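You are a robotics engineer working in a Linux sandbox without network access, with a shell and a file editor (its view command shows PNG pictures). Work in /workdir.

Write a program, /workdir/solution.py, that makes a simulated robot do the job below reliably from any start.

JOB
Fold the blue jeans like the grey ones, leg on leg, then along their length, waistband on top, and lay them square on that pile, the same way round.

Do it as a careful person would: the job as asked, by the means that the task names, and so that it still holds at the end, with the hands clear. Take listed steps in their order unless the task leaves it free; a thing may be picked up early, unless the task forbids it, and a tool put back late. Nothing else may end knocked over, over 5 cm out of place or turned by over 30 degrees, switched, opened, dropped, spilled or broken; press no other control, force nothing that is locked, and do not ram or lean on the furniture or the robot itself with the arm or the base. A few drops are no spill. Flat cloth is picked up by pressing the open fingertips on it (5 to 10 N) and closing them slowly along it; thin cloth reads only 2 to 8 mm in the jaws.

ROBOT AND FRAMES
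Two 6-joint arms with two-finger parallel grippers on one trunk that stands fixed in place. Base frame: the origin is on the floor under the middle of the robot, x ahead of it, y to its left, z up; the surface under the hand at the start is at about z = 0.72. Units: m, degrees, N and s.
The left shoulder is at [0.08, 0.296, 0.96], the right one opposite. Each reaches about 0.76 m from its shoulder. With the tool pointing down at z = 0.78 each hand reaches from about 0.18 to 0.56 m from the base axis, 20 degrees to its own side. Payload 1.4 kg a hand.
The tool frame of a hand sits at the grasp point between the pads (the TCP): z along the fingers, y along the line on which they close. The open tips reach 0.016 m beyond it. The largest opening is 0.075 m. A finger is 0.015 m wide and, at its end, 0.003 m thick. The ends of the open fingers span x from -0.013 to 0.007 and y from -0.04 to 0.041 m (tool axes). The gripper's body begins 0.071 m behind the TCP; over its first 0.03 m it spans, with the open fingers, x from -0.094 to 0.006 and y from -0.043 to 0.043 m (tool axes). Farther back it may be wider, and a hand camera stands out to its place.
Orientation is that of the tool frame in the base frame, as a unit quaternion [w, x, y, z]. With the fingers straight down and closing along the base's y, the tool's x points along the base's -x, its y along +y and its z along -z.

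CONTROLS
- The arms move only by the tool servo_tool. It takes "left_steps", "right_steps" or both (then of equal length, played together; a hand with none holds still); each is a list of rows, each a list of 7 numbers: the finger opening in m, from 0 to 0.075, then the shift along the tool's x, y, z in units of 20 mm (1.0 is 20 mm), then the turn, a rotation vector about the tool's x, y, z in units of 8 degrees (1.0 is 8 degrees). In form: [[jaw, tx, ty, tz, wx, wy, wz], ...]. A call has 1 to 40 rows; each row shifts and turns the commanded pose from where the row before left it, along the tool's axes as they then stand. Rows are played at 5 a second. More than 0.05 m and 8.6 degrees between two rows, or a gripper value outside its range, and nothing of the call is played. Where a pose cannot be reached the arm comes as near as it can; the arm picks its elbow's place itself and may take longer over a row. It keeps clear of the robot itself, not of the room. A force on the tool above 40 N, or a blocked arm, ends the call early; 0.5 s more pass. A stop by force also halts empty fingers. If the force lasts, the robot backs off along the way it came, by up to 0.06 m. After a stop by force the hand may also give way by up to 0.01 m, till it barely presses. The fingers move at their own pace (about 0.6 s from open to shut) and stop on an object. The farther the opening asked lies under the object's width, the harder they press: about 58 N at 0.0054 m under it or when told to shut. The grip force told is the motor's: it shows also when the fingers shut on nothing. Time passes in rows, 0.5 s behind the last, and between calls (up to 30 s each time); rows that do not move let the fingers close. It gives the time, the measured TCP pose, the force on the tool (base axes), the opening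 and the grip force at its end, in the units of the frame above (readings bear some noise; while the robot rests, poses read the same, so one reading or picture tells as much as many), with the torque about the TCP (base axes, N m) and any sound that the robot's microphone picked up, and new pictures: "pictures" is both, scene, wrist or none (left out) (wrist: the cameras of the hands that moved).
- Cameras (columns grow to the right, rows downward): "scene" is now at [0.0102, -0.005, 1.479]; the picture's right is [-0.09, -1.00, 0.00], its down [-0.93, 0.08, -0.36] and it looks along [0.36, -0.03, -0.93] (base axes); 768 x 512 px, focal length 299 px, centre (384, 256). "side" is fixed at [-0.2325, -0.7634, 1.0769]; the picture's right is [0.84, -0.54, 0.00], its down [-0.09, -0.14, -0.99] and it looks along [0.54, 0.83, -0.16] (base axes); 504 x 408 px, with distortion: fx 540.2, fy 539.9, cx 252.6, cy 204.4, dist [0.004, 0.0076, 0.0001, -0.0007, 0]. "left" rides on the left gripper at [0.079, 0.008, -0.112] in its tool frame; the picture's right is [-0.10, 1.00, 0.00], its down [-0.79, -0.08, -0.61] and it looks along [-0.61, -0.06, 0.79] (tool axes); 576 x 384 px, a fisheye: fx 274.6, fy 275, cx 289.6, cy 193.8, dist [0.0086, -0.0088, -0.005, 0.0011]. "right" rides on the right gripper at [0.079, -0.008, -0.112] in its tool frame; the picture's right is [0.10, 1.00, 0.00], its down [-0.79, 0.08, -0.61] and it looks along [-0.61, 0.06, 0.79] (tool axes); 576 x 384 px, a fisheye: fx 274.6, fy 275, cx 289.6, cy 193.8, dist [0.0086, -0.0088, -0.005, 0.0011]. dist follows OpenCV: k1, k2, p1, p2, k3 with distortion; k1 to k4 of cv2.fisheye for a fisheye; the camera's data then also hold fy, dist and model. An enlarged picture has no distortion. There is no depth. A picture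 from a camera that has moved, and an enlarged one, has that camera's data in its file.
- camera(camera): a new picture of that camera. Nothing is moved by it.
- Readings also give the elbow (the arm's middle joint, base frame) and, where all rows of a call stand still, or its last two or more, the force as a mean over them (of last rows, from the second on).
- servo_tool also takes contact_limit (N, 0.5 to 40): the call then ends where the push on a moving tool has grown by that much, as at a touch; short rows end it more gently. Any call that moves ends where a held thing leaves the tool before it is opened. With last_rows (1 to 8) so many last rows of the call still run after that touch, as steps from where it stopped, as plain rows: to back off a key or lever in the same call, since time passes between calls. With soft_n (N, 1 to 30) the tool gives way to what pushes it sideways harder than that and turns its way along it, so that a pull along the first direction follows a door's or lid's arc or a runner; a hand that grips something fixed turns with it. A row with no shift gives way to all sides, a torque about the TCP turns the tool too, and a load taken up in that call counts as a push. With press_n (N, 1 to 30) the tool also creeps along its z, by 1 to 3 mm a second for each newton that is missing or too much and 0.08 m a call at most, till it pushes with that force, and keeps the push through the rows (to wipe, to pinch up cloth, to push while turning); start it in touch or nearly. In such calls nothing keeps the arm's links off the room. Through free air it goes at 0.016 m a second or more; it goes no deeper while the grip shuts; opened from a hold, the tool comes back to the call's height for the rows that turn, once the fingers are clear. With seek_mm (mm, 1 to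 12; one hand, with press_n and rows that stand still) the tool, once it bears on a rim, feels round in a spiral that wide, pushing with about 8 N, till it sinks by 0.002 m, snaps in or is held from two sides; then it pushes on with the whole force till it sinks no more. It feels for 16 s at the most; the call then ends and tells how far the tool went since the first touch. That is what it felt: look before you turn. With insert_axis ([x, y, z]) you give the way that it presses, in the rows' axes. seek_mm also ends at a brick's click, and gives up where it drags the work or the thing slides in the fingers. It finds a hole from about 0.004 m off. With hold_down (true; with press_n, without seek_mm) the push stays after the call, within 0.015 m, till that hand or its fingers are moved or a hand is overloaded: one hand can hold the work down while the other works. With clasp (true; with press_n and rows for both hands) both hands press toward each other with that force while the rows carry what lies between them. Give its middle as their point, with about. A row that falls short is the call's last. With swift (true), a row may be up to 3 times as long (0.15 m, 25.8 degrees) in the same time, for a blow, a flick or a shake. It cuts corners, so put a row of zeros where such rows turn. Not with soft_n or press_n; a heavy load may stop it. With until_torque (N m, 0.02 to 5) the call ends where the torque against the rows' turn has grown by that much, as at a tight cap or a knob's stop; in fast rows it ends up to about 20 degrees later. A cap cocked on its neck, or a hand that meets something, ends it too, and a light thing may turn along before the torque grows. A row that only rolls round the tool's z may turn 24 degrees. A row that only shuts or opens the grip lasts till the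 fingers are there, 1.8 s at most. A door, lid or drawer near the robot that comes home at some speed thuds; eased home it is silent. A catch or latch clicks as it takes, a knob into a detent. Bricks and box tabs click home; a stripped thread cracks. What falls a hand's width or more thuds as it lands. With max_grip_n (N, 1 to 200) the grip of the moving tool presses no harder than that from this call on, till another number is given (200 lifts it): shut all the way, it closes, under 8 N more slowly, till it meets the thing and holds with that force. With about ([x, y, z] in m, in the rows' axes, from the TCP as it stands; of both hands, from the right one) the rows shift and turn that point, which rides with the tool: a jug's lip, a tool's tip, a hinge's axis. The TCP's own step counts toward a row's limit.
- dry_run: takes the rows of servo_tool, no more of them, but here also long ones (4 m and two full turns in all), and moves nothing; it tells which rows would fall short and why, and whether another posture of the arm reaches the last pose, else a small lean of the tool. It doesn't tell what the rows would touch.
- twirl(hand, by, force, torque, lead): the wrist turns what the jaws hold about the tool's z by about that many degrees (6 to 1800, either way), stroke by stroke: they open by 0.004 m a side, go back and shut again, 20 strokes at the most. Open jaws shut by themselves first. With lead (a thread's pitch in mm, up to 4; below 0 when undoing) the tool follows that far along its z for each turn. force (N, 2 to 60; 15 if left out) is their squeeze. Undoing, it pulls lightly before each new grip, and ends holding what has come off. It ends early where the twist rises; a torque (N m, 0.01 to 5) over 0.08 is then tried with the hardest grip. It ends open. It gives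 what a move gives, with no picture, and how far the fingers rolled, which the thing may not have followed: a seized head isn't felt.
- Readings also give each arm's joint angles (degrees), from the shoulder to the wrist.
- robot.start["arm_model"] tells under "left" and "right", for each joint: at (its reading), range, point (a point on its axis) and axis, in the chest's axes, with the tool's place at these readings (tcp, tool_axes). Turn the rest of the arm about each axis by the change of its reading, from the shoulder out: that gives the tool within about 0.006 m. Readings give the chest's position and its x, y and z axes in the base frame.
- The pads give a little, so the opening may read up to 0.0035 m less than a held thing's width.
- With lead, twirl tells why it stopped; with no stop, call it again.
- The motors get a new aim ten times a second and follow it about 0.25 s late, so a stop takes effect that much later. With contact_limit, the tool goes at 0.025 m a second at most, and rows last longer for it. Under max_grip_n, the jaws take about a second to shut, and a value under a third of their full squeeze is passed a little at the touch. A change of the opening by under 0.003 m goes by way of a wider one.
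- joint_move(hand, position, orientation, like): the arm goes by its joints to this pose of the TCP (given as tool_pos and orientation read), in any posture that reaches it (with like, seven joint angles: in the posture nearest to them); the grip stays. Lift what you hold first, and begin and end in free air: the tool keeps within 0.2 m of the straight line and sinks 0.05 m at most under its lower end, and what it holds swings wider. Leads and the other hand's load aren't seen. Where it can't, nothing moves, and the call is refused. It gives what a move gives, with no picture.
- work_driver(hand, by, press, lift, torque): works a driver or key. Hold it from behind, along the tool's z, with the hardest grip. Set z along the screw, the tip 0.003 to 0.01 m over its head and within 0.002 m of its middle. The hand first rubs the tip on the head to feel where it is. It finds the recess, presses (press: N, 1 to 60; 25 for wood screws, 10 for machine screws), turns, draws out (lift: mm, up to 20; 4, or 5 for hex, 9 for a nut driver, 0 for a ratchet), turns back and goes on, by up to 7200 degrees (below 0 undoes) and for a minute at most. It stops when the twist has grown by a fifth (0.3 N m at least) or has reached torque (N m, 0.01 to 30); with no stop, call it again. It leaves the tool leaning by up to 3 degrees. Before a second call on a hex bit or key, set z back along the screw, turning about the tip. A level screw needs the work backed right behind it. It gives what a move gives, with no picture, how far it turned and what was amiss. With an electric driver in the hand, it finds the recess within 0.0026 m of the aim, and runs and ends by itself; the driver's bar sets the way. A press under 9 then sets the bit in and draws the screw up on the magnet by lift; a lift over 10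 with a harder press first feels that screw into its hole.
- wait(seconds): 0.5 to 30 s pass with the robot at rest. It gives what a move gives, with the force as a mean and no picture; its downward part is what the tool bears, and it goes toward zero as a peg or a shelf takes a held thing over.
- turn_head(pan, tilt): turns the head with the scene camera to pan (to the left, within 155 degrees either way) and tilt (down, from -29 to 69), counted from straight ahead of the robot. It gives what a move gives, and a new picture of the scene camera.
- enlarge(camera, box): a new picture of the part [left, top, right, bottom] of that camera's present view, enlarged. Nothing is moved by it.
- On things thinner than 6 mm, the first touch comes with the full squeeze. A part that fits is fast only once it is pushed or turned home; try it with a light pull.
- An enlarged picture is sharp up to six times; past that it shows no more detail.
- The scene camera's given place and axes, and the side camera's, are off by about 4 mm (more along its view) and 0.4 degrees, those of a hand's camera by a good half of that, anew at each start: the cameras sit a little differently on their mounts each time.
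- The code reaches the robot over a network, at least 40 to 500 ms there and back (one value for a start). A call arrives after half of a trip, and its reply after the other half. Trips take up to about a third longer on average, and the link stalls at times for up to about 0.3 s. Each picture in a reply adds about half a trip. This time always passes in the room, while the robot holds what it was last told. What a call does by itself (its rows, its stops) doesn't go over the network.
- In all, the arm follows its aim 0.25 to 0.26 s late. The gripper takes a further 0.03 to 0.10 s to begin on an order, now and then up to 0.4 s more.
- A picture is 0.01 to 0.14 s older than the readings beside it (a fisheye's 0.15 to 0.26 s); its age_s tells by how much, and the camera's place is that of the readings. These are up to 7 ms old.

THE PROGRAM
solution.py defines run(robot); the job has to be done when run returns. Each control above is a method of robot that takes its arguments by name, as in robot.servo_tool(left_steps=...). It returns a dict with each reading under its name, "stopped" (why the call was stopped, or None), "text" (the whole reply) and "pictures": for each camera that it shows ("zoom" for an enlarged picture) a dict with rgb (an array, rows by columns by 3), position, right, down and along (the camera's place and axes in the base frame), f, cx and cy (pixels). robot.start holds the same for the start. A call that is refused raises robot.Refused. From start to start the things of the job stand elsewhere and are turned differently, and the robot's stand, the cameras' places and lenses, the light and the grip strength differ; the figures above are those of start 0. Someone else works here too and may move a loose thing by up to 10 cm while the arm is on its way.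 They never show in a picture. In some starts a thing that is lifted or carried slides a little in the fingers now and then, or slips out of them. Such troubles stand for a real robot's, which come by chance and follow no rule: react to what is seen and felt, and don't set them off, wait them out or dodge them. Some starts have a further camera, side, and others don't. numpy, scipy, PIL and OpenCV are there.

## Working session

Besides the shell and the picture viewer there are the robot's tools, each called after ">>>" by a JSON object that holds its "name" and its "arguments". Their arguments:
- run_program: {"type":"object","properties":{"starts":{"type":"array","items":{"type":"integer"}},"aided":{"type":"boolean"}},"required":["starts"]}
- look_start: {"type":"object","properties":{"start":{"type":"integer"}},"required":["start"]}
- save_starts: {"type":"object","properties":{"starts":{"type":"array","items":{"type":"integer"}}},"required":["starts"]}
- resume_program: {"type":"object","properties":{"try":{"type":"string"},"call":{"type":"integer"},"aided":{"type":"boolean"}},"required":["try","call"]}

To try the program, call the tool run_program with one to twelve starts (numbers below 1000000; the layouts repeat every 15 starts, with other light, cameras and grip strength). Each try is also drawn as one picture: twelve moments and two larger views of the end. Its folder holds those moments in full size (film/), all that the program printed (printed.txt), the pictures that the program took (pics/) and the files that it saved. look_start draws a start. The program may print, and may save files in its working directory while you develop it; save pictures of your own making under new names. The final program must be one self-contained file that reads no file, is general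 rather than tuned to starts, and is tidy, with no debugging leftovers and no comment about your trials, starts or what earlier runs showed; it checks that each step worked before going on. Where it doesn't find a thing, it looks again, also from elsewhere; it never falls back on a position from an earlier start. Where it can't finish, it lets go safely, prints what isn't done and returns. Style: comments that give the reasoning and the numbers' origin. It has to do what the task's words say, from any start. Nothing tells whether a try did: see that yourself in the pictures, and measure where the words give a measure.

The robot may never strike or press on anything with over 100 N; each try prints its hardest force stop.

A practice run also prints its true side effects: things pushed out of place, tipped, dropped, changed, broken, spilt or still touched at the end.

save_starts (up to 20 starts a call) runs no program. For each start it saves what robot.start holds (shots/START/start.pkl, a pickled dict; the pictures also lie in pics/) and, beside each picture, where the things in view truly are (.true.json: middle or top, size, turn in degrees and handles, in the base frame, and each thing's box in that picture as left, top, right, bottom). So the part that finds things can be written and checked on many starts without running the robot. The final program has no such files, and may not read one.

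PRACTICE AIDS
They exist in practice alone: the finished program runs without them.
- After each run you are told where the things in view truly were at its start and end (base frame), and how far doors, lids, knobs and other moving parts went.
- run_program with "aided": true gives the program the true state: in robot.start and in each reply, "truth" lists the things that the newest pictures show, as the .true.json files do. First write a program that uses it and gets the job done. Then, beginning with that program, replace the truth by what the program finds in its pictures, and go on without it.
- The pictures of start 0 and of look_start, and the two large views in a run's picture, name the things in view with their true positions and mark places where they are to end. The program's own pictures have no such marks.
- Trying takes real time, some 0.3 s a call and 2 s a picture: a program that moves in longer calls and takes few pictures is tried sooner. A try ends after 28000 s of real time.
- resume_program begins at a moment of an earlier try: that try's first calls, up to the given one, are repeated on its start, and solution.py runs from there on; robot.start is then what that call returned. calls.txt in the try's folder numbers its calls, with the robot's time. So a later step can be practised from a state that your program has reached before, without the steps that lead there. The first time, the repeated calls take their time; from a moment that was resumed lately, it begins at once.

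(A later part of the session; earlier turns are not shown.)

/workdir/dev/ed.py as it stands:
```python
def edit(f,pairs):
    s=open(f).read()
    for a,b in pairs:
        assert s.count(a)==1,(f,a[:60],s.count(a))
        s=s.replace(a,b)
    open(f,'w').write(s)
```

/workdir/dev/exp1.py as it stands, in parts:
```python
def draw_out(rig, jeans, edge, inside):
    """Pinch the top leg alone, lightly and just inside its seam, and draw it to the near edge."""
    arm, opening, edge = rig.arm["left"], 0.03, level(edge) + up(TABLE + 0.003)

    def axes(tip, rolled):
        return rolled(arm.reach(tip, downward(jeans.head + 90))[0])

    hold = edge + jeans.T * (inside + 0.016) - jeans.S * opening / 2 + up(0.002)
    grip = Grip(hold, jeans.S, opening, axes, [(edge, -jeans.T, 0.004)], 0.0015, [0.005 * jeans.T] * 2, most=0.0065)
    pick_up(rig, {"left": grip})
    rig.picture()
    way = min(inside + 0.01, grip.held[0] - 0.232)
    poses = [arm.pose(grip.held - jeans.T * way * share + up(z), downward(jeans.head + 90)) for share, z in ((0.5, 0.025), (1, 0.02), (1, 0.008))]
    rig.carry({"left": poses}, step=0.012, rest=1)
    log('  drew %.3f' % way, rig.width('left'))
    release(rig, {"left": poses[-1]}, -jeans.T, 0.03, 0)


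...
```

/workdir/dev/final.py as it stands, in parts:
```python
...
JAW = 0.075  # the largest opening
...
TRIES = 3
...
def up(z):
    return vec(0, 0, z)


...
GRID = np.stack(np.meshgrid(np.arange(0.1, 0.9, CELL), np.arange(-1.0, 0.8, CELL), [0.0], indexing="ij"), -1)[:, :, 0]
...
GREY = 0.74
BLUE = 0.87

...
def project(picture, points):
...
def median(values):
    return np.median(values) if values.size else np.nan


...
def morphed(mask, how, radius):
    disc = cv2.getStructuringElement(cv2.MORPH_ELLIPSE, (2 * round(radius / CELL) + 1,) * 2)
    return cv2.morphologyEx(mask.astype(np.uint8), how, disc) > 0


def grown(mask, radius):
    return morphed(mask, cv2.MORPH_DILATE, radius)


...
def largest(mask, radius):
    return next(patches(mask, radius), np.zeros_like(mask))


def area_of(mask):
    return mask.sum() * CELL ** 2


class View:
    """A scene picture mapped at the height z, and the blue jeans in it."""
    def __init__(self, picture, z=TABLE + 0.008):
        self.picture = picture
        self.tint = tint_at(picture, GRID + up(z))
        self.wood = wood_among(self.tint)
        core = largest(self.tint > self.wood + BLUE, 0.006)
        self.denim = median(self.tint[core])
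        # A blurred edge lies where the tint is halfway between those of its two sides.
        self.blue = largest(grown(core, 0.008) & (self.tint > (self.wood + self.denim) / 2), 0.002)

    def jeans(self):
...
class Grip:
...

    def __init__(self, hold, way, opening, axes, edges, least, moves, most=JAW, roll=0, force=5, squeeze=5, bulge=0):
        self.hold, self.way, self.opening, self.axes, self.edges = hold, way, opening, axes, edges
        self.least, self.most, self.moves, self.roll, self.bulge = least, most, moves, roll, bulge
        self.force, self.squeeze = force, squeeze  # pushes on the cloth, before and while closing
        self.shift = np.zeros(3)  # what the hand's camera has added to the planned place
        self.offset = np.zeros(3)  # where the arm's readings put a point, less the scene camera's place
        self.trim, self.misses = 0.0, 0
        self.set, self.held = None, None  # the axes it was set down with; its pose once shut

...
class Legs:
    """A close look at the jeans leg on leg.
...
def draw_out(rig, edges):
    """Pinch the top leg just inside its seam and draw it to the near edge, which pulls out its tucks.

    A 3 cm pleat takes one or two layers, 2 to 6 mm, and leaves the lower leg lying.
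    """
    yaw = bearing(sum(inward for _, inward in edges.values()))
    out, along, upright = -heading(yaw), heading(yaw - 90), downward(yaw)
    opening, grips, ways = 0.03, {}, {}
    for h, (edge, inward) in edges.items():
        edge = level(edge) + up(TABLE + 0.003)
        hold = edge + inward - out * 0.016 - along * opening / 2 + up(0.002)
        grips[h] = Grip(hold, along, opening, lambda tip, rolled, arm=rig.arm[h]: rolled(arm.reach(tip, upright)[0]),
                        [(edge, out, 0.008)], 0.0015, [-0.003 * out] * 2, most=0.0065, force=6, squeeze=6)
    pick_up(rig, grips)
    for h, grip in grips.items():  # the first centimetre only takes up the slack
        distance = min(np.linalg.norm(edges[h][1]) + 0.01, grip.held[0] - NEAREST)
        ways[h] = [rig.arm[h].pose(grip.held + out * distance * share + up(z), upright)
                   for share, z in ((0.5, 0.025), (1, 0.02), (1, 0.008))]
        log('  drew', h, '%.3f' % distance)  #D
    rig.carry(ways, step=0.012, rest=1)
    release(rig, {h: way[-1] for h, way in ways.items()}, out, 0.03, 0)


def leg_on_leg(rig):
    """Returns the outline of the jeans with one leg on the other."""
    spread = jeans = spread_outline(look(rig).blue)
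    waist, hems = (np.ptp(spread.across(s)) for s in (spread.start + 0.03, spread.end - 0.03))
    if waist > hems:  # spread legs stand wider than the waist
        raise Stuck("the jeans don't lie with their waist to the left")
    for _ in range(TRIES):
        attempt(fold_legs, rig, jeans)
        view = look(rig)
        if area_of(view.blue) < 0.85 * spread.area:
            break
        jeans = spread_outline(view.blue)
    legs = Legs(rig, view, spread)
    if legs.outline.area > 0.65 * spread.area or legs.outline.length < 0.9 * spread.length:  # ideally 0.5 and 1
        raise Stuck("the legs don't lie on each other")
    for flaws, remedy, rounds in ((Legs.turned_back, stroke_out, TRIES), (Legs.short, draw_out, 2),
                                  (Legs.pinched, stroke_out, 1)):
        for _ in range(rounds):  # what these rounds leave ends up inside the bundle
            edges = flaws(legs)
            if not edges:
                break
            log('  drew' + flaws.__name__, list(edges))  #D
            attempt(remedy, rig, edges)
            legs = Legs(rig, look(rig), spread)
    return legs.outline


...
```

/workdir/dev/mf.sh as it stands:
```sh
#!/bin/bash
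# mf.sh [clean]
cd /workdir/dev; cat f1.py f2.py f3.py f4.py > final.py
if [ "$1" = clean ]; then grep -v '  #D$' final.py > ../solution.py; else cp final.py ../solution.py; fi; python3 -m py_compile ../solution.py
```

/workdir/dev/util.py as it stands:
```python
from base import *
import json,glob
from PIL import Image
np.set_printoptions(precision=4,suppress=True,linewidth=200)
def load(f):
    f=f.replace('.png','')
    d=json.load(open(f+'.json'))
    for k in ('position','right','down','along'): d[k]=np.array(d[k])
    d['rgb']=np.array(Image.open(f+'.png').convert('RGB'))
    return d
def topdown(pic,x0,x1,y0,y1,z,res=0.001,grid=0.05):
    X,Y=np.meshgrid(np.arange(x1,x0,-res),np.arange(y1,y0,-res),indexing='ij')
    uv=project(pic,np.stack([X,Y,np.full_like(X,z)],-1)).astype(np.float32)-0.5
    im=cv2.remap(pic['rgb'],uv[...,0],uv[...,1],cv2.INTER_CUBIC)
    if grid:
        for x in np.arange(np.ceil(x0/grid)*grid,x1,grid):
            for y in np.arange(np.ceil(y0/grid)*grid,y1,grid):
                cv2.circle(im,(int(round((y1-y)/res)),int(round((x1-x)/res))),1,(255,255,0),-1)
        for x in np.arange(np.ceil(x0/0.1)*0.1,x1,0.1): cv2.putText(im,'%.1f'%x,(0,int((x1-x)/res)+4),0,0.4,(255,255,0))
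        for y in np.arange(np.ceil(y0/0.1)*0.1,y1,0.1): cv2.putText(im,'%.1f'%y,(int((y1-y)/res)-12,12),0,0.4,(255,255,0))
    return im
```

View /workdir/pics/m.png

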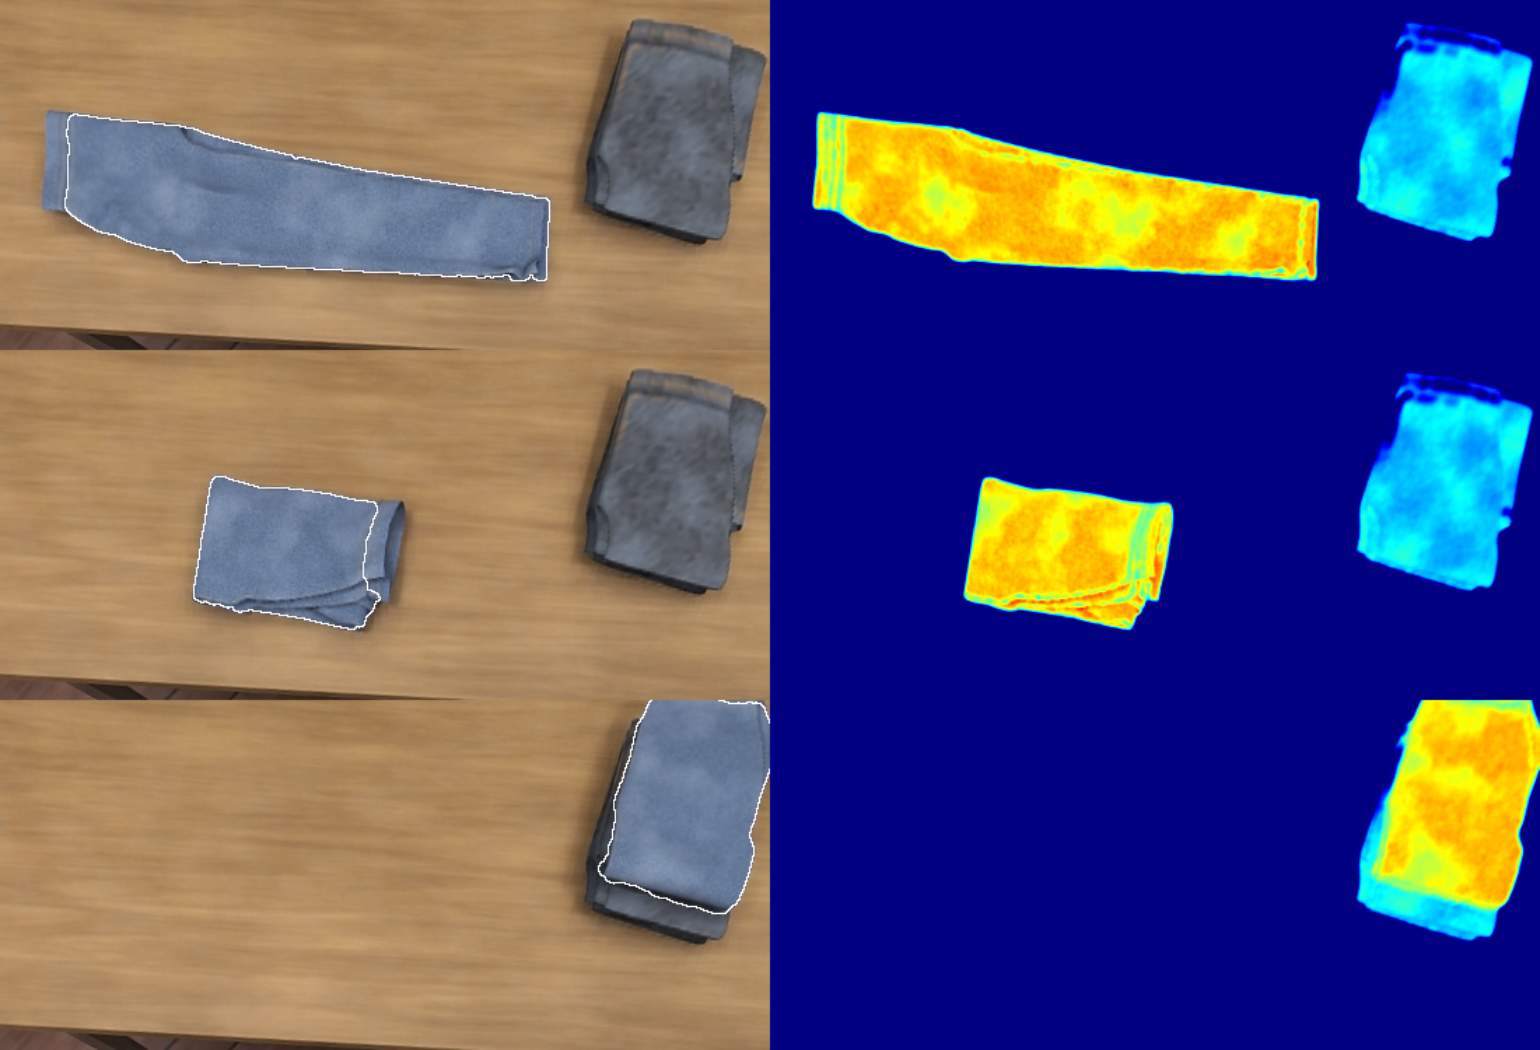

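```bash
cd /workdir/dev; cp final.py old_final.py; python3 - <<'E'
from ed import edit
edit('f2.py',[
('''        core = largest(self.tint > self.wood + BLUE, 0.006)
        self.denim = median(self.tint[core])
        # A blurred edge lies where the tint is halfway between those of its two sides.
        self.blue = largest(grown(core, 0.008) & (self.tint > (self.wood + self.denim) / 2), 0.002)
''','''        self.denim = median(self.tint[largest(self.tint > self.wood + BLUE, 0.006)])
        share = (self.tint - self.wood) / (self.denim - self.wood)  # cameras differ in saturation too
        cloth = share > 0.5  # a blurred edge lies where the tint is halfway between those of its two sides
        # Plain denim without specks, joined up over the orange stitching, which is up to 3 cm wide.
        core = morphed(morphed(share > BLUE, cv2.MORPH_OPEN, 0.002), cv2.MORPH_CLOSE, 0.016)
        self.blue = largest(grown(largest(core & cloth, 0.006), 0.008) & cloth, 0.002)
'''),
('BLUE = 0.87','BLUE = 0.86'),
])
edit('f3.py',[
('most=JAW, roll=0, force=5, squeeze=5, bulge=0):','most=JAW, roll=0, force=6, squeeze=6, bulge=0):'),
(', most=0.0065, force=6, squeeze=6)',', most=0.0065)'),
('''    for flaws, remedy, rounds in ((Legs.turned_back, stroke_out, TRIES), (Legs.short, draw_out, 2),
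''','''    for flaws, remedy, rounds in ((Legs.turned_back, stroke_out, TRIES), (Legs.short, draw_out, 2),
'''),
])
E
./mf.sh; cat > tmask2.py <<'E'
from util import *
import sys,time,final as F, old_final as O
F.log=O.log=lambda *a:None
n=0;t0=time.time()
for d in sorted(sum([glob.glob(f'/workdir/runs/{r}_*') for r in sys.argv[1:]],[])):
    for f in sorted(glob.glob(d+'/pics/*scene.png'))[3:]:
        p=load(f); a,b=O.View(p).blue,F.View(p).blue; n+=1
        if not a.any() or not b.any(): print(f[-35:],a.any(),b.any()); continue
        e=[np.r_[F.GRID[m].min(0)[:2],F.GRID[m].max(0)[:2]] for m in (a,b)]
        if np.abs(e[0]-e[1]).max()>0.005 or F.area_of(a^b)>0.0008: print(f[-31:],(1000*(e[1]-e[0])).round(),'%.4f %.4f'%(F.area_of(a),F.area_of(b)))
print(n,(time.time()-t0)/n)
E
python3 tmask2.py 047 > /tmp/a.txt & python3 tmask2.py 052 > /tmp/b.txt; wait; cat /tmp/a.txt /tmp/b.txt | cut -c1-100
```

```text
047_start345/pics/004_scene.png [0. 0. 0. 4.] 0.2146 0.2155
047_start345/pics/024_scene.png [0. 0. 0. 6.] 0.2061 0.2073
047_start345/pics/035_scene.png [-2.  0.  2.  0.] 0.1080 0.1090
047_start345/pics/037_scene.png [0. 0. 2. 0.] 0.1080 0.1090
047_start345/pics/084_scene.png [  0. -34.   4.   0.] 0.0354 0.0451
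047_start345/pics/085_scene.png [ -2. -14.   8.   0.] 0.0365 0.0449
047_start345/pics/086_scene.png [-2.  0.  0.  2.] 0.0431 0.0447
047_start345/pics/089_scene.png [ 0.  0. 30.  0.] 0.0418 0.0469
047_start345/pics/092_scene.png [0. 0. 0. 2.] 0.0584 0.0597
047_start347/pics/020_scene.png [-2.  0.  0.  4.] 0.1932 0.1956
047_start347/pics/113_scene.png [0. 0. 0. 0.] 0.0425 0.0443
047_start347/pics/114_scene.png [0. 0. 0. 0.] 0.0399 0.0410
047_start347/pics/118_scene.png [0. 0. 0. 0.] 0.0408 0.0414
047_start348/pics/017_scene.png [-2. -2.  0.  8.] 0.1990 0.2034
047_start348/pics/095_scene.png [ 0. -2. 62.  0.] 0.0588 0.0723
047_start349/pics/016_scene.png [-2. -2.  0.  2.] 0.1979 0.2010
047_start349/pics/027_scene.png [0. 0. 0. 6.] 0.1046 0.1048
047_start349/pics/085_scene.png [ 0.  0. 34.  2.] 0.0495 0.0553
047_start350/pics/026_scene.png [-2.  0.  0.  6.] 0.1997 0.2038
047_start350/pics/104_scene.png [ 0. -2. 80.  2.] 0.0599 0.0751
047_start350/pics/105_scene.png [0. 0. 0. 0.] 0.0421 0.0430
047_start350/pics/108_scene.png [-2.  0.  0.  0.] 0.0390 0.0401
047_start350/pics/111_scene.png [0. 0. 0. 2.] 0.0644 0.0657
047_start351/pics/004_scene.png [ 0. -2.  0.  4.] 0.2112 0.2140
047_start351/pics/026_scene.png [ -2. -30. 168.  34.] 0.0975 0.2029
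047_start351/pics/074_scene.png [0. 0. 2. 0.] 0.0825 0.0834
047_start351/pics/076_scene.png [0. 0. 4. 0.] 0.0884 0.0895
047_start351/pics/095_scene.png [-6.  0. 12. 28.] 0.0338 0.0462
047_start351/pics/096_scene.png [ 0.  0.  4. 24.] 0.0376 0.0514
047_start351/pics/097_scene.png [-2. -2.  0.  2.] 0.0392 0.0412
047_start351/pics/100_scene.png [ 0. -2. 42.  2.] 0.0524 0.0610
047_start352/pics/026_scene.png [-2.  0.  0.  0.] 0.2073 0.2091
047_start352/pics/096_scene.png [-2. -8. 16.  4.] 0.0525 0.0565
047_start353/pics/030_scene.png [ 0. -4.  0. 10.] 0.1986 0.2048
047_start353/pics/089_scene.png [ 0. -2. 40.  2.] 0.0673 0.0764
047_start354/pics/024_scene.png [-2. -2.  0.  8.] 0.2008 0.2044
047_start354/pics/067_scene.png [0. 0. 0. 0.] 0.0843 0.0853
047_start354/pics/069_scene.png [0. 0. 0. 0.] 0.0884 0.0897
047_start354/pics/091_scene.png [ 0. -2. 12.  2.] 0.0480 0.0509
047_start354/pics/092_scene.png [0. 0. 6. 0.] 0.0553 0.0612
047_start354/pics/096_scene.png [0. 0. 0. 0.] 0.0621 0.0632
047_start355/pics/074_scene.png [ 0. -6. 44.  0.] 0.0583 0.0666
047_start355/pics/078_scene.png [-2. -2.  0.  2.] 0.0455 0.0470
047_start355/pics/081_scene.png [0. 0. 0. 4.] 0.0622 0.0631
047_start356/pics/014_scene.png [ 0. -4.  0.  8.] 0.2043 0.2080
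047_start356/pics/070_scene.png [ 0. -2. 54. 14.] 0.0775 0.0891
047_start357/pics/014_scene.png [0. 0. 0. 0.] 0.2040 0.2053
047_start357/pics/068_scene.png [ 0. -4. 66.  4.] 0.0557 0.0667
154 0.07231549938003738
052_start358/pics/095_scene.png [  0. -12.  16.   2.] 0.0402 0.0445
052_start358/pics/096_scene.png [0. 0. 6. 0.] 0.0443 0.0494
052_start358/pics/097_scene.png [0. 0. 0. 2.] 0.0469 0.0481
052_start358/pics/100_scene.png [0. 0. 0. 2.] 0.0588 0.0601
052_start359/pics/023_scene.png [0. 0. 0. 4.] 0.2033 0.2059
052_start359/pics/082_scene.png [0. 0. 2. 4.] 0.0402 0.0468
052_start359/pics/083_scene.png [0. 0. 4. 2.] 0.0428 0.0486
052_start359/pics/084_scene.png [ 0. -2.  2.  2.] 0.0413 0.0428
052_start360/pics/024_scene.png [-2. -2.  0.  0.] 0.1994 0.2015
052_start360/pics/092_scene.png [ 0. -2. 12.  0.] 0.0314 0.0341
052_start360/pics/093_scene.png [ 0. -2.  2.  0.] 0.0384 0.0408
052_start361/pics/026_scene.png [-2. -6.  0.  0.] 0.2039 0.2044
052_start361/pics/115_scene.png [-48.  -2.   2. 140.] 0.0394 0.0533
052_start361/pics/116_scene.png [-2.  0.  0.  2.] 0.0446 0.0473
052_start361/pics/120_scene.png [-2.  0.  0.  0.] 0.0527 0.0535
052_start361/pics/123_scene.png [0. 0. 0. 2.] 0.0714 0.0722
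052_start362/pics/004_scene.png [-2.  0.  0.  2.] 0.2113 0.2132
052_start362/pics/017_scene.png [  0. -16. 172.  34.] 0.0986 0.2009
052_start362/pics/079_scene.png [0. 0. 4. 0.] 0.0845 0.0853
052_start362/pics/098_scene.png [ -6. -12.  12.  32.] 0.0260 0.0331
052_start362/pics/099_scene.png [ -2. -38.  48.  26.] 0.0162 0.0253
052_start362/pics/100_scene.png [-2.  0.  0.  2.] 0.0426 0.0439
052_start362/pics/103_scene.png [-2.  0.  0.  4.] 0.0666 0.0675
052_start363/pics/027_scene.png [ 0.  0.  0. 10.] 0.1989 0.2048
052_start363/pics/099_scene.png [ 0. -4. 74.  6.] 0.0639 0.0783
052_start364/pics/026_scene.png [ 0. -4.  0.  2.] 0.1991 0.2019
052_start364/pics/089_scene.png [ 0. -2. 58.  2.] 0.0559 0.0663
052_start365/pics/014_scene.png [-2.  0.  0.  8.] 0.2029 0.2076
052_start365/pics/101_scene.png [-2.  0. 74. 10.] 0.0668 0.0809
052_start365/pics/102_scene.png [-2. -2.  0.  2.] 0.0401 0.0410
052_start365/pics/105_scene.png [-2.  0.  2.  2.] 0.0427 0.0437
052_start366/pics/014_scene.png [-2. -2.  0.  4.] 0.2060 0.2090
052_start366/pics/061_scene.png [0. 0. 6. 0.] 0.0884 0.0895
052_start366/pics/080_scene.png [ 0. -2. 10.  2.] 0.0421 0.0454
052_start366/pics/081_scene.png [ 0. -6.  2.  0.] 0.0443 0.0497
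052_start366/pics/082_scene.png [-2.  0.  0.  0.] 0.0438 0.0446
052_start367/pics/004_scene.png [-4. -2.  0.  4.] 0.2163 0.2190
052_start367/pics/026_scene.png [-2.  0.  0.  6.] 0.2067 0.2115
052_start367/pics/037_scene.png [0. 0. 0. 2.] 0.1120 0.1135
052_start367/pics/045_scene.png [0. 0. 2. 0.] 0.1126 0.1136
052_start367/pics/047_scene.png [0. 0. 2. 0.] 0.1126 0.1136
052_start367/pics/088_scene.png [-4. -8. 60. 30.] 0.0503 0.0660
052_start367/pics/089_scene.png [-2. -2. 28.  4.] 0.0353 0.0381
052_start367/pics/092_scene.png [0. 0. 0. 6.] 0.0641 0.0660
052_start368/pics/004_scene.png [ 0. -4.  0. 10.] 0.2134 0.2194
052_start368/pics/034_scene.png [ -2. -18. 180.  24.] 0.1011 0.2097
052_start368/pics/061_scene.png [0. 0. 2. 2.] 0.1175 0.1184
052_start368/pics/069_scene.png [0. 0. 2. 2.] 0.1173 0.1181
052_start368/pics/090_scene.png [ 0.  0.  4. 36.] 0.1112 0.1166
052_start368/pics/097_scene.png [0. 0. 6. 0.] 0.1149 0.1165
052_start368/pics/099_scene.png [0. 0. 6. 0.] 0.1150 0.1164
052_start368/pics/107_scene.png [ 0. -2.  2.  0.] 0.1167 0.1179
052_start368/pics/109_scene.png [0. 0. 2. 0.] 0.1163 0.1175
052_start368/pics/120_scene.png [-2.  0.  4.  0.] 0.0885 0.0897
052_start368/pics/128_scene.png [ -2. -34.   0.   0.] 0.0448 0.0507
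052_start368/pics/130_scene.png [ -2. -34.   0.   0.] 0.0448 0.0507
052_start368/pics/152_scene.png [ 0. -2. 62.  2.] 0.0681 0.0752
052_start368/pics/153_scene.png [ 0.  0. 16.  0.] 0.0523 0.0543
052_start368/pics/156_scene.png [-2.  0.  8.  0.] 0.0516 0.0536
052_start368/pics/159_scene.png [-2.  0. 32.  2.] 0.0590 0.0660
052_start369/pics/024_scene.png [ 0. -2.  0. 14.] 0.2022 0.2059
052_start369/pics/090_scene.png [ 0. -2.  0.  0.] 0.0425 0.0460
052_start369/pics/091_scene.png [0. 0. 0. 0.] 0.0470 0.0485
166 0.06771061075739114
```

```bash
cd /workdir/dev; cat > tmask3.py <<'E'
from util import *
import sys,final as F
ims=[]
for f in ('052_start368/pics/004','052_start368/pics/034','047_start351/pics/004','052_start368/pics/128','047_start351/pics/096','052_start361/pics/123','047_start351/pics/076','052_start368/pics/159'):
    p=load('/workdir/runs/'+f+'_scene.png'); v=F.View(p)
    px=F.project(p,F.GRID+F.up(0.728)).astype(np.float32)-0.5; a=cv2.remap(p['rgb'],px[...,0],px[...,1],cv2.INTER_LINEAR)
    a[v.blue&~cv2.erode(v.blue.astype(np.uint8),np.ones((3,3))).astype(bool)]=255
    ims.append(a[40:340,150:780][::-1,::-1])
Image.fromarray(np.vstack([np.hstack(ims[i:i+2]) for i in range(0,8,2)])).save('/workdir/pics/m.png')
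E
python3 tmask3.py
```

```text
(no output)
```

View /workdir/pics/m.png

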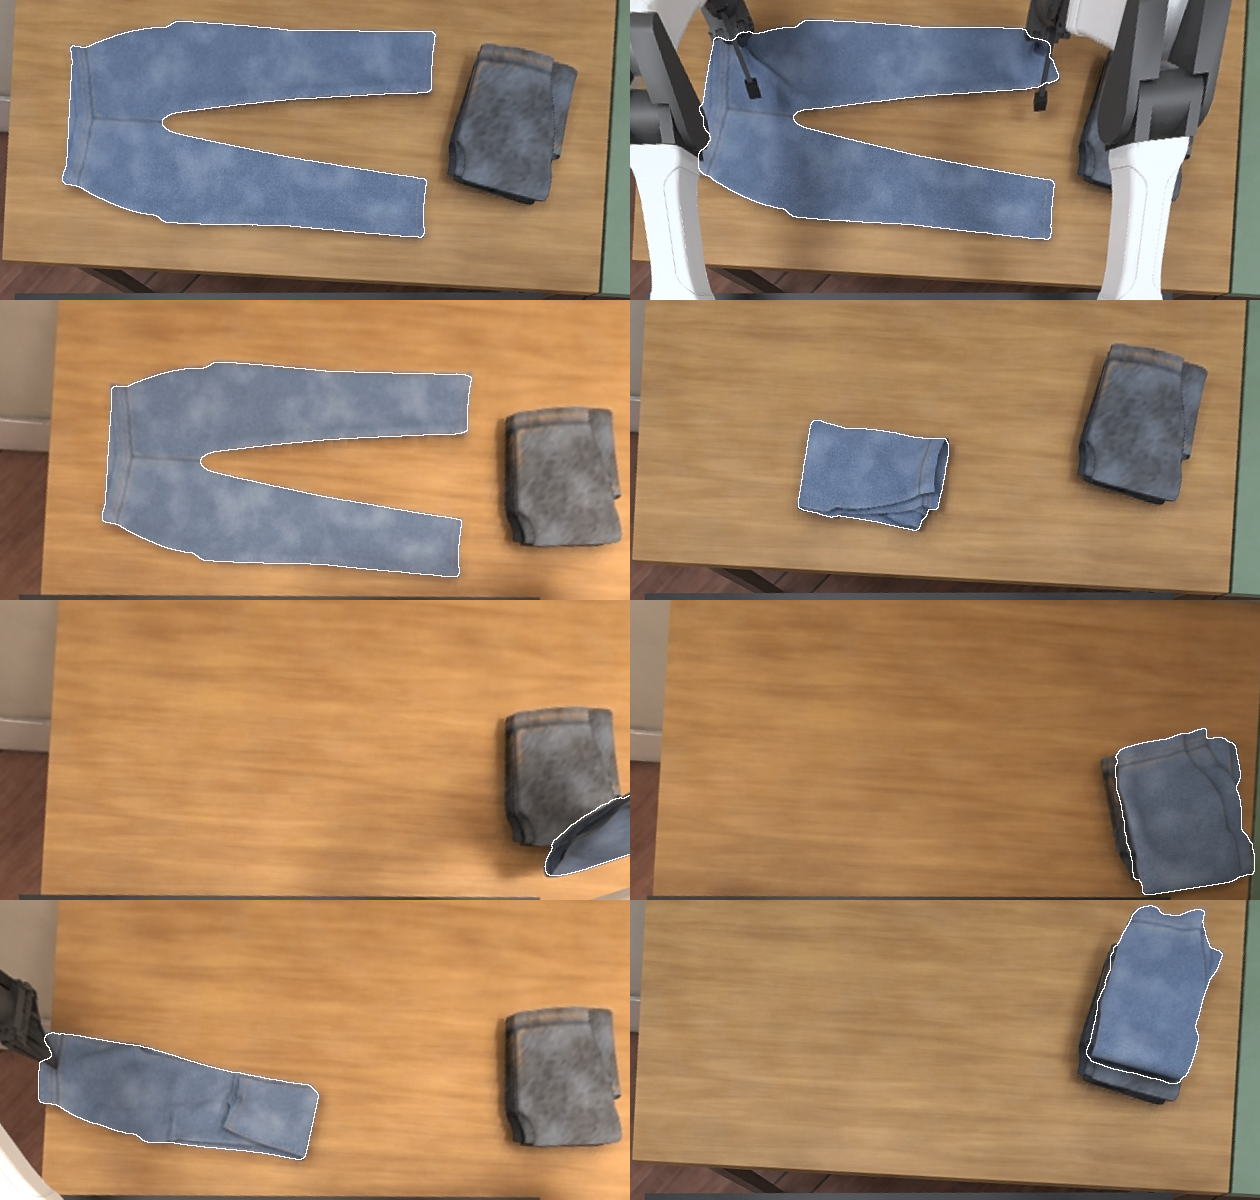

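```bash
cd /workdir/dev; cat mf.sh; ./mf.sh clean; wc /workdir/solution.py; cat /workdir/solution.py | sed -n 1,420p
```

```text
#!/bin/bash
# mf.sh [clean]
cd /workdir/dev; cat f1.py f2.py f3.py f4.py > final.py
if [ "$1" = clean ]; then grep -v '  #D$' final.py > ../solution.py; else cp final.py ../solution.py; fi; python3 -m py_compile ../solution.py
 1335  9616 69307 /workdir/solution.py
"""Fold the blue jeans like the grey pairs and lay them square on their pile.

The jeans lie across the table in front of the robot, waist to the left, the pile beyond the hems.
1. Both hands pinch the far outer seam and lay that leg on the near one. An edge that lies short is
   drawn out; one that stays turned back is stroked out, and so are the two pinched places.
2. The right hand folds the hems in and the left hand folds the waist over them. That gives thirds,
   as long as the grey pairs, with the waistband on top.
3. The right hand takes the bundle at the waistband, where one grip holds all its layers, lets it
   hang and drapes it onto the pile, with the waistband over the grey one.
Each step is measured in a picture before the next begins. Units are m, degrees and N, in the base
frame. A pose is a pair: the point between the fingertips, and the tool's axes as a matrix.
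"""
import cv2
import numpy as np
from scipy.spatial.transform import Rotation

HANDS = ("left", "right")
SIDE = {"left": 1, "right": -1}
TABLE = 0.72  # the work surface, as the task gives it
TIP = 0.016  # the fingertips reach this far beyond the TCP
JAW = 0.075  # the largest opening
NEAREST = 0.232  # the least x at which the gripper's body, leaned away, clears the robot's platform
TRIES = 3


    """A step went wrong in a way that a fresh look and another go may put right."""


class Stuck(Exception):
    """The job can't be finished."""


# ---------------------------------------------------------------------------------------- geometry

def vec(*values):
    return np.array(values, float)


def up(z):
    return vec(0, 0, z)


def level(v):
    return v * vec(1, 1, 0)


def heading(degrees):
    """The level unit vector that points so far left of straight ahead."""
    return vec(np.cos(np.radians(degrees)), np.sin(np.radians(degrees)), 0)


def bearing(v):
    return np.degrees(np.arctan2(v[1], v[0]))


def turned(axes, about, degrees):
    return Rotation.from_rotvec(about * np.radians(degrees)).as_matrix() @ axes


def downward(yaw):
    """Fingers straight down, turned by yaw; at 0 they close along y and the camera faces ahead."""
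    return turned(np.diag([-1.0, 1.0, -1.0]), up(1), yaw)


def leaned(axes, degrees, toward):
    """The axes with the fingertips swung toward a heading."""
    return turned(axes, heading(toward - 90), degrees)


def yaw_and_lean(axes, near):
    """Split axes into the yaw that lies within half a turn of near, and a lean (rotation vector)."""
    about = np.cross(up(-1), axes[:, 2])
    size = np.linalg.norm(about)
    lean = about * np.arctan2(size, -axes[2, 2]) / max(size, 1e-9)
    yaw = bearing(-(Rotation.from_rotvec(-lean).as_matrix() @ axes)[:, 0])
    return near + (yaw - near + 180) % 360 - 180, lean


def turn_between(a, b):
    return Rotation.from_matrix(b @ a.T).as_rotvec()


def blend(a, b, share):
    return Rotation.from_rotvec(turn_between(a, b) * share).as_matrix() @ a


# ---------------------------------------------------------------------------------------- the arms

class Arm:
    """Kinematics from the robot's own arm model."""

    JOINTS = [0, 1, 3, 4, 5, 6]  # the third of the seven readings is no joint: it is always 0
    ELBOW = 42  # the least bend of the elbow; a straighter arm can't correct along its length

    def __init__(self, start, hand):
        model = start["arm_model"][hand]
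        chest, frame = np.array(start["chest position"]), np.array(start["chest axes"])
        self.rest = np.array(model["at"])[self.JOINTS]
        self.low, self.high = np.array(model["range"], float)[self.JOINTS].T
        self.points = np.array(model["point"])[self.JOINTS] @ frame + chest
        self.hinges = np.array(model["axis"])[self.JOINTS] @ frame
        self.hinges /= np.linalg.norm(self.hinges, axis=1)[:, None]
        self.tcp = np.array(model["tcp"]) @ frame + chest
        self.axes = Rotation.from_matrix((np.array(model["tool_axes"]) @ frame).T).as_matrix()
        self.foot = level(self.points[0])  # under the upright first joint
        self.sense = self.hinges[0, 2]  # +1 where that joint counts to the left

    def azimuth(self, point):
        return bearing(point - self.foot)

    def forward(self, q):
        """The fingertips' place, the tool's axes, and the 6 x 6 Jacobian at the fingertips."""
        turns = Rotation.from_rotvec(self.hinges * np.radians(q - self.rest)[:, None]).as_matrix()
        frame, shift, points, hinges = np.eye(3), np.zeros(3), [], []
        for turn, point, hinge in zip(turns, self.points, self.hinges):
            points.append(frame @ point + shift)
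            hinges.append(frame @ hinge)
            shift = shift + frame @ (point - turn @ point)
            frame = frame @ turn
        axes = frame @ self.axes
        tip = frame @ self.tcp + shift + TIP * axes[:, 2]
        return tip, axes, np.hstack([np.cross(hinges, tip - np.array(points)), hinges]).T

    def inverse(self, tip, axes, q=None, elbow=ELBOW):
        """Joint angles for a pose, and the degrees by which the tool's axes fall short of it.

        Without q the search begins elbow up and leaves the wrist's roll free, so that the caller
        sees how far past its range it would have to go.
        """
        low, high = self.low + 4, self.high - 4  # room for the lead that Hand adds
        low[2] = elbow
        if q is None:
            azimuth = self.azimuth(tip)
            roll = azimuth - yaw_and_lean(axes, azimuth)[0]
            q = vec(azimuth * self.sense, 30, 90, 50, 90, roll * self.sense)
            low[5], high[5] = -270, 270
        q = np.clip(q, low, high)
        weight = vec(1, 1, 1, 0.03, 0.03, 0.03)  # the place comes first: a radian counts as 3 cm
        for _ in range(60):
            place, now, jacobian = self.forward(q)
            error = np.r_[tip - place, turn_between(now, axes)]
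            free = np.ones(6, bool)
            for _ in range(4):  # damped least squares, leaving out the joints at their stops
                rows = weight[:, None] * jacobian * free
                step = np.linalg.solve(rows.T @ rows + 1e-5 * np.eye(6), rows.T @ (weight * error))
                stopped = ((q <= low) & (step < 0)) | ((q >= high) & (step > 0))
                if not stopped.any():
                    break
                free &= ~stopped
            size = np.degrees(np.abs(step).max())
            if size < 0.01:
                break
            q = np.clip(q + np.degrees(step) * min(1, 15 / size), low, high)
        return q, np.degrees(np.linalg.norm(error[3:]))

    def reach(self, tip, axes, toward=None, most=44, elbow=55):
        """The axes leaned no more than the arm needs to get there, and the degrees still missing."""
        if abs(tip[1]) < 0.5 and tip[2] < 0.85:
            # The gripper's body has to stay clear of the robot's platform at the table's near
            # edge: close to it, lean the body away, a degree for 2 mm. The body is deeper than wide.
            clear = 0.28 if abs(axes[1, 1]) > 0.8 else 0.255
            axes = leaned(axes, np.clip((tip[0] - clear) / 0.002, -25, 0), 0)
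        for lean in range(0, most + 1, 2):
            tried = leaned(axes, lean, self.azimuth(tip) if toward is None else toward)
            q, short = self.inverse(tip, tried, elbow=elbow)
            if short < 1:
                break
        over = q[5] - np.clip(q[5], self.low[5] + 4, self.high[5] - 4)
        return turned(tried, tried[:, 2], -over * self.sense), abs(over) + 90 * (short >= 1)

    def pose(self, tip, axes, *args, **kwargs):
        return tip, self.reach(tip, axes, *args, **kwargs)[0]


class Hand:
    """Turns poses into rows for servo_tool, allowing for the soft joints."""

    # Each joint is a spring with friction. It stops short of its command by friction over
    # stiffness (degrees), and a push needs a further lead of torque over stiffness (N m / rad).
    FRICTION = vec(0.35, 1.35, 1.0, 1.2, 0.6, 1.0)
    STIFFNESS = vec(80, 80, 80, 20, 10, 10)

    def __init__(self, start, name):
        self.name, self.arm = name, Arm(start, name)
        self.jaw = min(start[name + "_gripper_width"], JAW)
        self.restart(start)

    def read(self, reply):
        w, x, y, z = reply[self.name + "_orientation"]
        axes = Rotation.from_quat([x, y, z, w]).as_matrix()
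        return np.array(reply[self.name + "_tool_pos"]) + TIP * axes[:, 2], axes

    def restart(self, reply):
        """At the start and after a stop, the robot counts rows from the measured pose."""
        self.aim = self.sent = self.read(reply)
        self.q = np.array(reply[self.name + "_joint angles"])[Arm.JOINTS]
        self.trail = np.zeros(6)

    def command(self, pose, push):
        """What to command so that the fingertips come to this pose and push down with this force."""
        q = self.arm.inverse(*pose, self.q)[0]
        self.trail = np.clip(self.trail + (q - self.q) / 0.3, -1, 1)  # friction turns with the joint
        self.q, self.aim = q, pose
        torque = -push * self.arm.forward(q)[2][2]
        lead = self.FRICTION * self.trail + np.degrees(torque / self.STIFFNESS)
        return self.arm.forward(np.clip(q + lead, self.arm.low + 1, self.arm.high - 1))[:2]

    def offset(self, pose):
        """From the last command to this one: the TCP's shift and the turn, in the tool's axes."""
        (tip, axes), (last_tip, last) = pose, self.sent
        shift = tip - TIP * axes[:, 2] - (last_tip - TIP * last[:, 2])
        return shift @ last, np.degrees(turn_between(last, axes) @ last)

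    def rows(self, pose, count):
        (tip, axes), rows = self.sent, []
        for share in np.arange(1, count + 1) / count:
            between = tip + (pose[0] - tip) * share, blend(axes, pose[1], share)
            shift, turn = self.offset(between)
            rows.append([float(self.jaw), *(shift / 0.02).tolist(), *(turn / 8).tolist()])
            self.sent = between
        return rows


class Rig:
    """Both arms and the head."""

    def __init__(self, robot):
        self.robot, self.reply = robot, robot.start
        self.hand = {h: Hand(robot.start, h) for h in HANDS}
        self.arm = {h: self.hand[h].arm for h in HANDS}
        self.parked, self.gaze = set(), None

    def tip(self, h):
        return self.hand[h].read(self.reply)[0]

    def width(self, h):
        return self.reply[h + "_gripper_width"]

    def holds(self, h):
        return self.hand[h].jaw == 0 and self.width(h) > 0.001  # half of the thinnest cloth

    def play(self, paths, jaws=None, pushes=None, pictures=None):
        """Play a pose, and if given an opening and a push, per row and hand. True if not stopped."""
        rows = {h: [] for h in paths}
        for k, poses in enumerate(zip(*paths.values())):
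            goals, count = {}, 1
            for h, pose in zip(paths, poses):
                hand = self.hand[h]
                hand.jaw = jaws[h][k] if jaws else hand.jaw
                goals[h] = hand.command(pose, pushes[h][k] if pushes else 0)
                shift, turn = map(np.linalg.norm, hand.offset(goals[h]))
                count = max(count, int(np.ceil(max(shift / 0.047, turn / 8.3))))  # a row's limits
            for h, goal in goals.items():
                rows[h] += self.hand[h].rows(goal, count)
        options = {"pictures": pictures} if pictures else {}
        for i in range(0, len(rows[h]), 40):
            steps = {h + "_steps": rows[h][i:i + 40] for h in rows}
            self.reply = self.robot.servo_tool(**steps, **options)
            short = [h for h in rows if self.reply["stopped"] or h + " hand out of reach" in self.reply["text"]]
            for h in short:
                self.hand[h].restart(self.reply)
            if short:
                return False
        return True

    def go(self, ways, step=0.035, rest=0, pictures=None):
        """Move hands together through their lists of poses, by step or 6.5 degrees a row at most.

        Yaw is counted from the arm's own azimuth, so the wrist never goes round by its stop.
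        """
        marks, paths = {}, {h: [] for h in ways}
        for h, way in ways.items():
            poses = [self.hand[h].aim] + way
            marks[h] = np.array([np.r_[(tip, *yaw_and_lean(axes, self.arm[h].azimuth(tip)))] for tip, axes in poses])
        for k in range(len(way)):
            changes = {h: marks[h][k + 1] - marks[h][k] for h in ways}
            count = max(max(np.linalg.norm(c[:3]) / step, np.linalg.norm([c[3], *np.degrees(c[4:])]) / 6.5)
                        for c in changes.values())
            count = max(1, int(np.ceil(count - 1e-6)))
            for h in ways:
                for i in range(1, count + 1):
                    mark = marks[h][k] + changes[h] * i / count
                    paths[h].append((mark[:3], Rotation.from_rotvec(mark[4:]).as_matrix() @ downward(mark[3])))
        return self.play({h: path + path[-1:] * rest for h, path in paths.items()}, pictures=pictures)

    def carry(self, ways, **options):
        """Go with cloth in the hands. After a stop, go on only if they all still hold it."""
        for _ in range(TRIES):
            arrived = self.go(ways, **options)
            if not all(map(self.holds, ways)):
                raise Again("the cloth slipped out of the fingers")
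            if arrived:
                return
            h = next(iter(ways))
            passed = np.argmin([np.linalg.norm(tip - self.tip(h)) for tip, _ in ways[h]])
            ways = {h: way[min(passed + 1, len(way) - 1):] for h, way in ways.items()}
        raise Again("the arm was stopped on its way")

    def open(self, hands):
        """Open in two stages, so that the fingers don't flick the cloth."""
        self.play({h: [self.hand[h].aim] * 2 for h in hands}, {h: [0.02, 0.04] for h in hands})

    def let_go(self, hands=HANDS):
        """Lower what the hands hold to just over the pile's height, open them and lift them clear."""
        def at_height(h, limit, z):
            tip, axes = self.hand[h].aim
            return [self.arm[h].pose(level(tip) + up(limit(tip[2], z)), axes)]

        hands = [h for h in hands if h not in self.parked]
        if any(map(self.holds, hands)):
            self.go({h: at_height(h, min, TABLE + 0.075) for h in hands if self.holds(h)}, step=0.02)
        if hands:
            self.open(hands)
            self.go({h: at_height(h, max, TABLE + 0.14) for h in hands}, step=0.02)

    @staticmethod
    def gate(h):
        """A pose high over the table's side, by which a hand leaves the work and comes back."""
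        return vec(0.33, 0.45 * SIDE[h], 0.95), downward(30 * SIDE[h])

    def park(self, hands=HANDS):
        """Swing arms out beside the shoulders, where they hide neither the jeans nor the pile."""
        ways = {h: [self.gate(h), (vec(0.10, 0.58 * SIDE[h], 0.97), downward(75 * SIDE[h]))]
                for h in hands if h not in self.parked}
        for _ in range(TRIES):
            if not ways or self.go(ways):
                self.parked |= set(hands)
                return
            for h in ways:  # held up by the robot's own body: first straight away from it and up
                tip, axes = self.hand[h].aim
                self.go({h: [(tip + vec(0.05, 0, 0.04), axes)]})
        raise Stuck("the arms can't get out of the camera's way")

    def unpark(self, hands):
        ways = {h: [self.gate(h)] for h in hands if h in self.parked}
        self.parked -= set(hands)
        if ways:
            self.go(ways)

    def picture(self, gaze=None):
        if gaze in (None, self.gaze):
            return self.robot.camera(camera="scene")["pictures"]["scene"]
        self.gaze = gaze
        self.robot.turn_head(pan=gaze[0], tilt=gaze[1])
        return self.picture()  # the turn's own picture may be older than the head's last motion

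    def enlarge(self, view):
        """The jeans and 5 cm around them, sharp enough to show their stitches."""
        low, high = GRID[view.blue].min(0) - 0.05, GRID[view.blue].max(0) + 0.05
        corners = project(view.picture, [(x, y, TABLE + 0.02) for x in (low[0], high[0]) for y in (low[1], high[1])])
        size = np.array(view.picture["rgb"].shape[1::-1]) - 1
        box = np.r_[np.maximum(corners.min(0), 0), np.minimum(corners.max(0), size)]
        return self.robot.enlarge(camera="scene", box=box.astype(int).tolist())["pictures"]["zoom"]


# ------------------------------------------------------------------------------------------ seeing

# Pictures are resampled on a level map of everything within the arms' reach.
CELL = 0.002
GRID = np.stack(np.meshgrid(np.arange(0.1, 0.9, CELL), np.arange(-1.0, 0.8, CELL), [0.0], indexing="ij"), -1)[:, :, 0]

# Colours are told by their tint, log(blue / red), which shading doesn't change. A colour cast adds
# the same to all tints, so they are counted from the wood's in the same picture: grey cloth lies
# 0.74 above it, blue denim 1.0.
NOT_WOOD = 0.4
GREY = 0.74
BLUE = 0.86

# Pan and tilt: first the view that holds both the jeans and the pile, then views to either side.
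GAZES = ((-5, 60), (-25, 55), (20, 55), (-45, 45), (0, 42))


def project(picture, points):
    rays = np.asarray(points, float) - picture["position"]
    x, y, z = (rays @ np.asarray(picture[axis]) for axis in ("right", "down", "along"))
    if picture.get("model") == "fisheye":
        radius = np.hypot(x, y) + 1e-12
        angle = np.arctan2(radius, z)
        scale = angle * np.polyval([*picture["dist"][::-1], 1], angle ** 2) / radius
    else:
        scale = 1 / np.maximum(z, 1e-6)
    return np.stack([picture["cx"] + picture["f"] * x * scale,
                     picture["cy"] + picture.get("fy", picture["f"]) * y * scale], -1)


def tints(picture, weights=(-1, 0, 1)):
    """Each pixel's tint, or another mix of its log colours. Adding 3 calms the grain in dark places."""
    return np.log(cv2.GaussianBlur(picture["rgb"].astype(np.float32), (0, 0), 0.7) + 3) @ np.float32(weights)


def tint_at(picture, points, weights=(-1, 0, 1)):
    """The same at a 2-D array of points; NaN outside the picture."""
    pixels = project(picture, points).astype(np.float32) - 0.5
    return cv2.remap(tints(picture, weights), pixels[..., 0], pixels[..., 1], cv2.INTER_LINEAR,
                     borderValue=float("nan"))


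def median(values):
    return np.median(values) if values.size else np.nan


def wood_among(values):
    """The wood's tint: the table is the warmest thing that fills a twentieth of a view."""
    return median(values[values < np.nanpercentile(values, 5) + 0.3])


def morphed(mask, how, radius):
    disc = cv2.getStructuringElement(cv2.MORPH_ELLIPSE, (2 * round(radius / CELL) + 1,) * 2)
    return cv2.morphologyEx(mask.astype(np.uint8), how, disc) > 0


def grown(mask, radius):
    return morphed(mask, cv2.MORPH_DILATE, radius)


def patches(mask, radius):
    """The mask's connected parts, largest first, without what is thinner than twice the radius."""
    count, labels = cv2.connectedComponents(morphed(mask, cv2.MORPH_OPEN, radius).astype(np.uint8), connectivity=4)
    return (labels == i + 1 for i in np.argsort(-np.bincount(labels.ravel(), minlength=count)[1:]))
```

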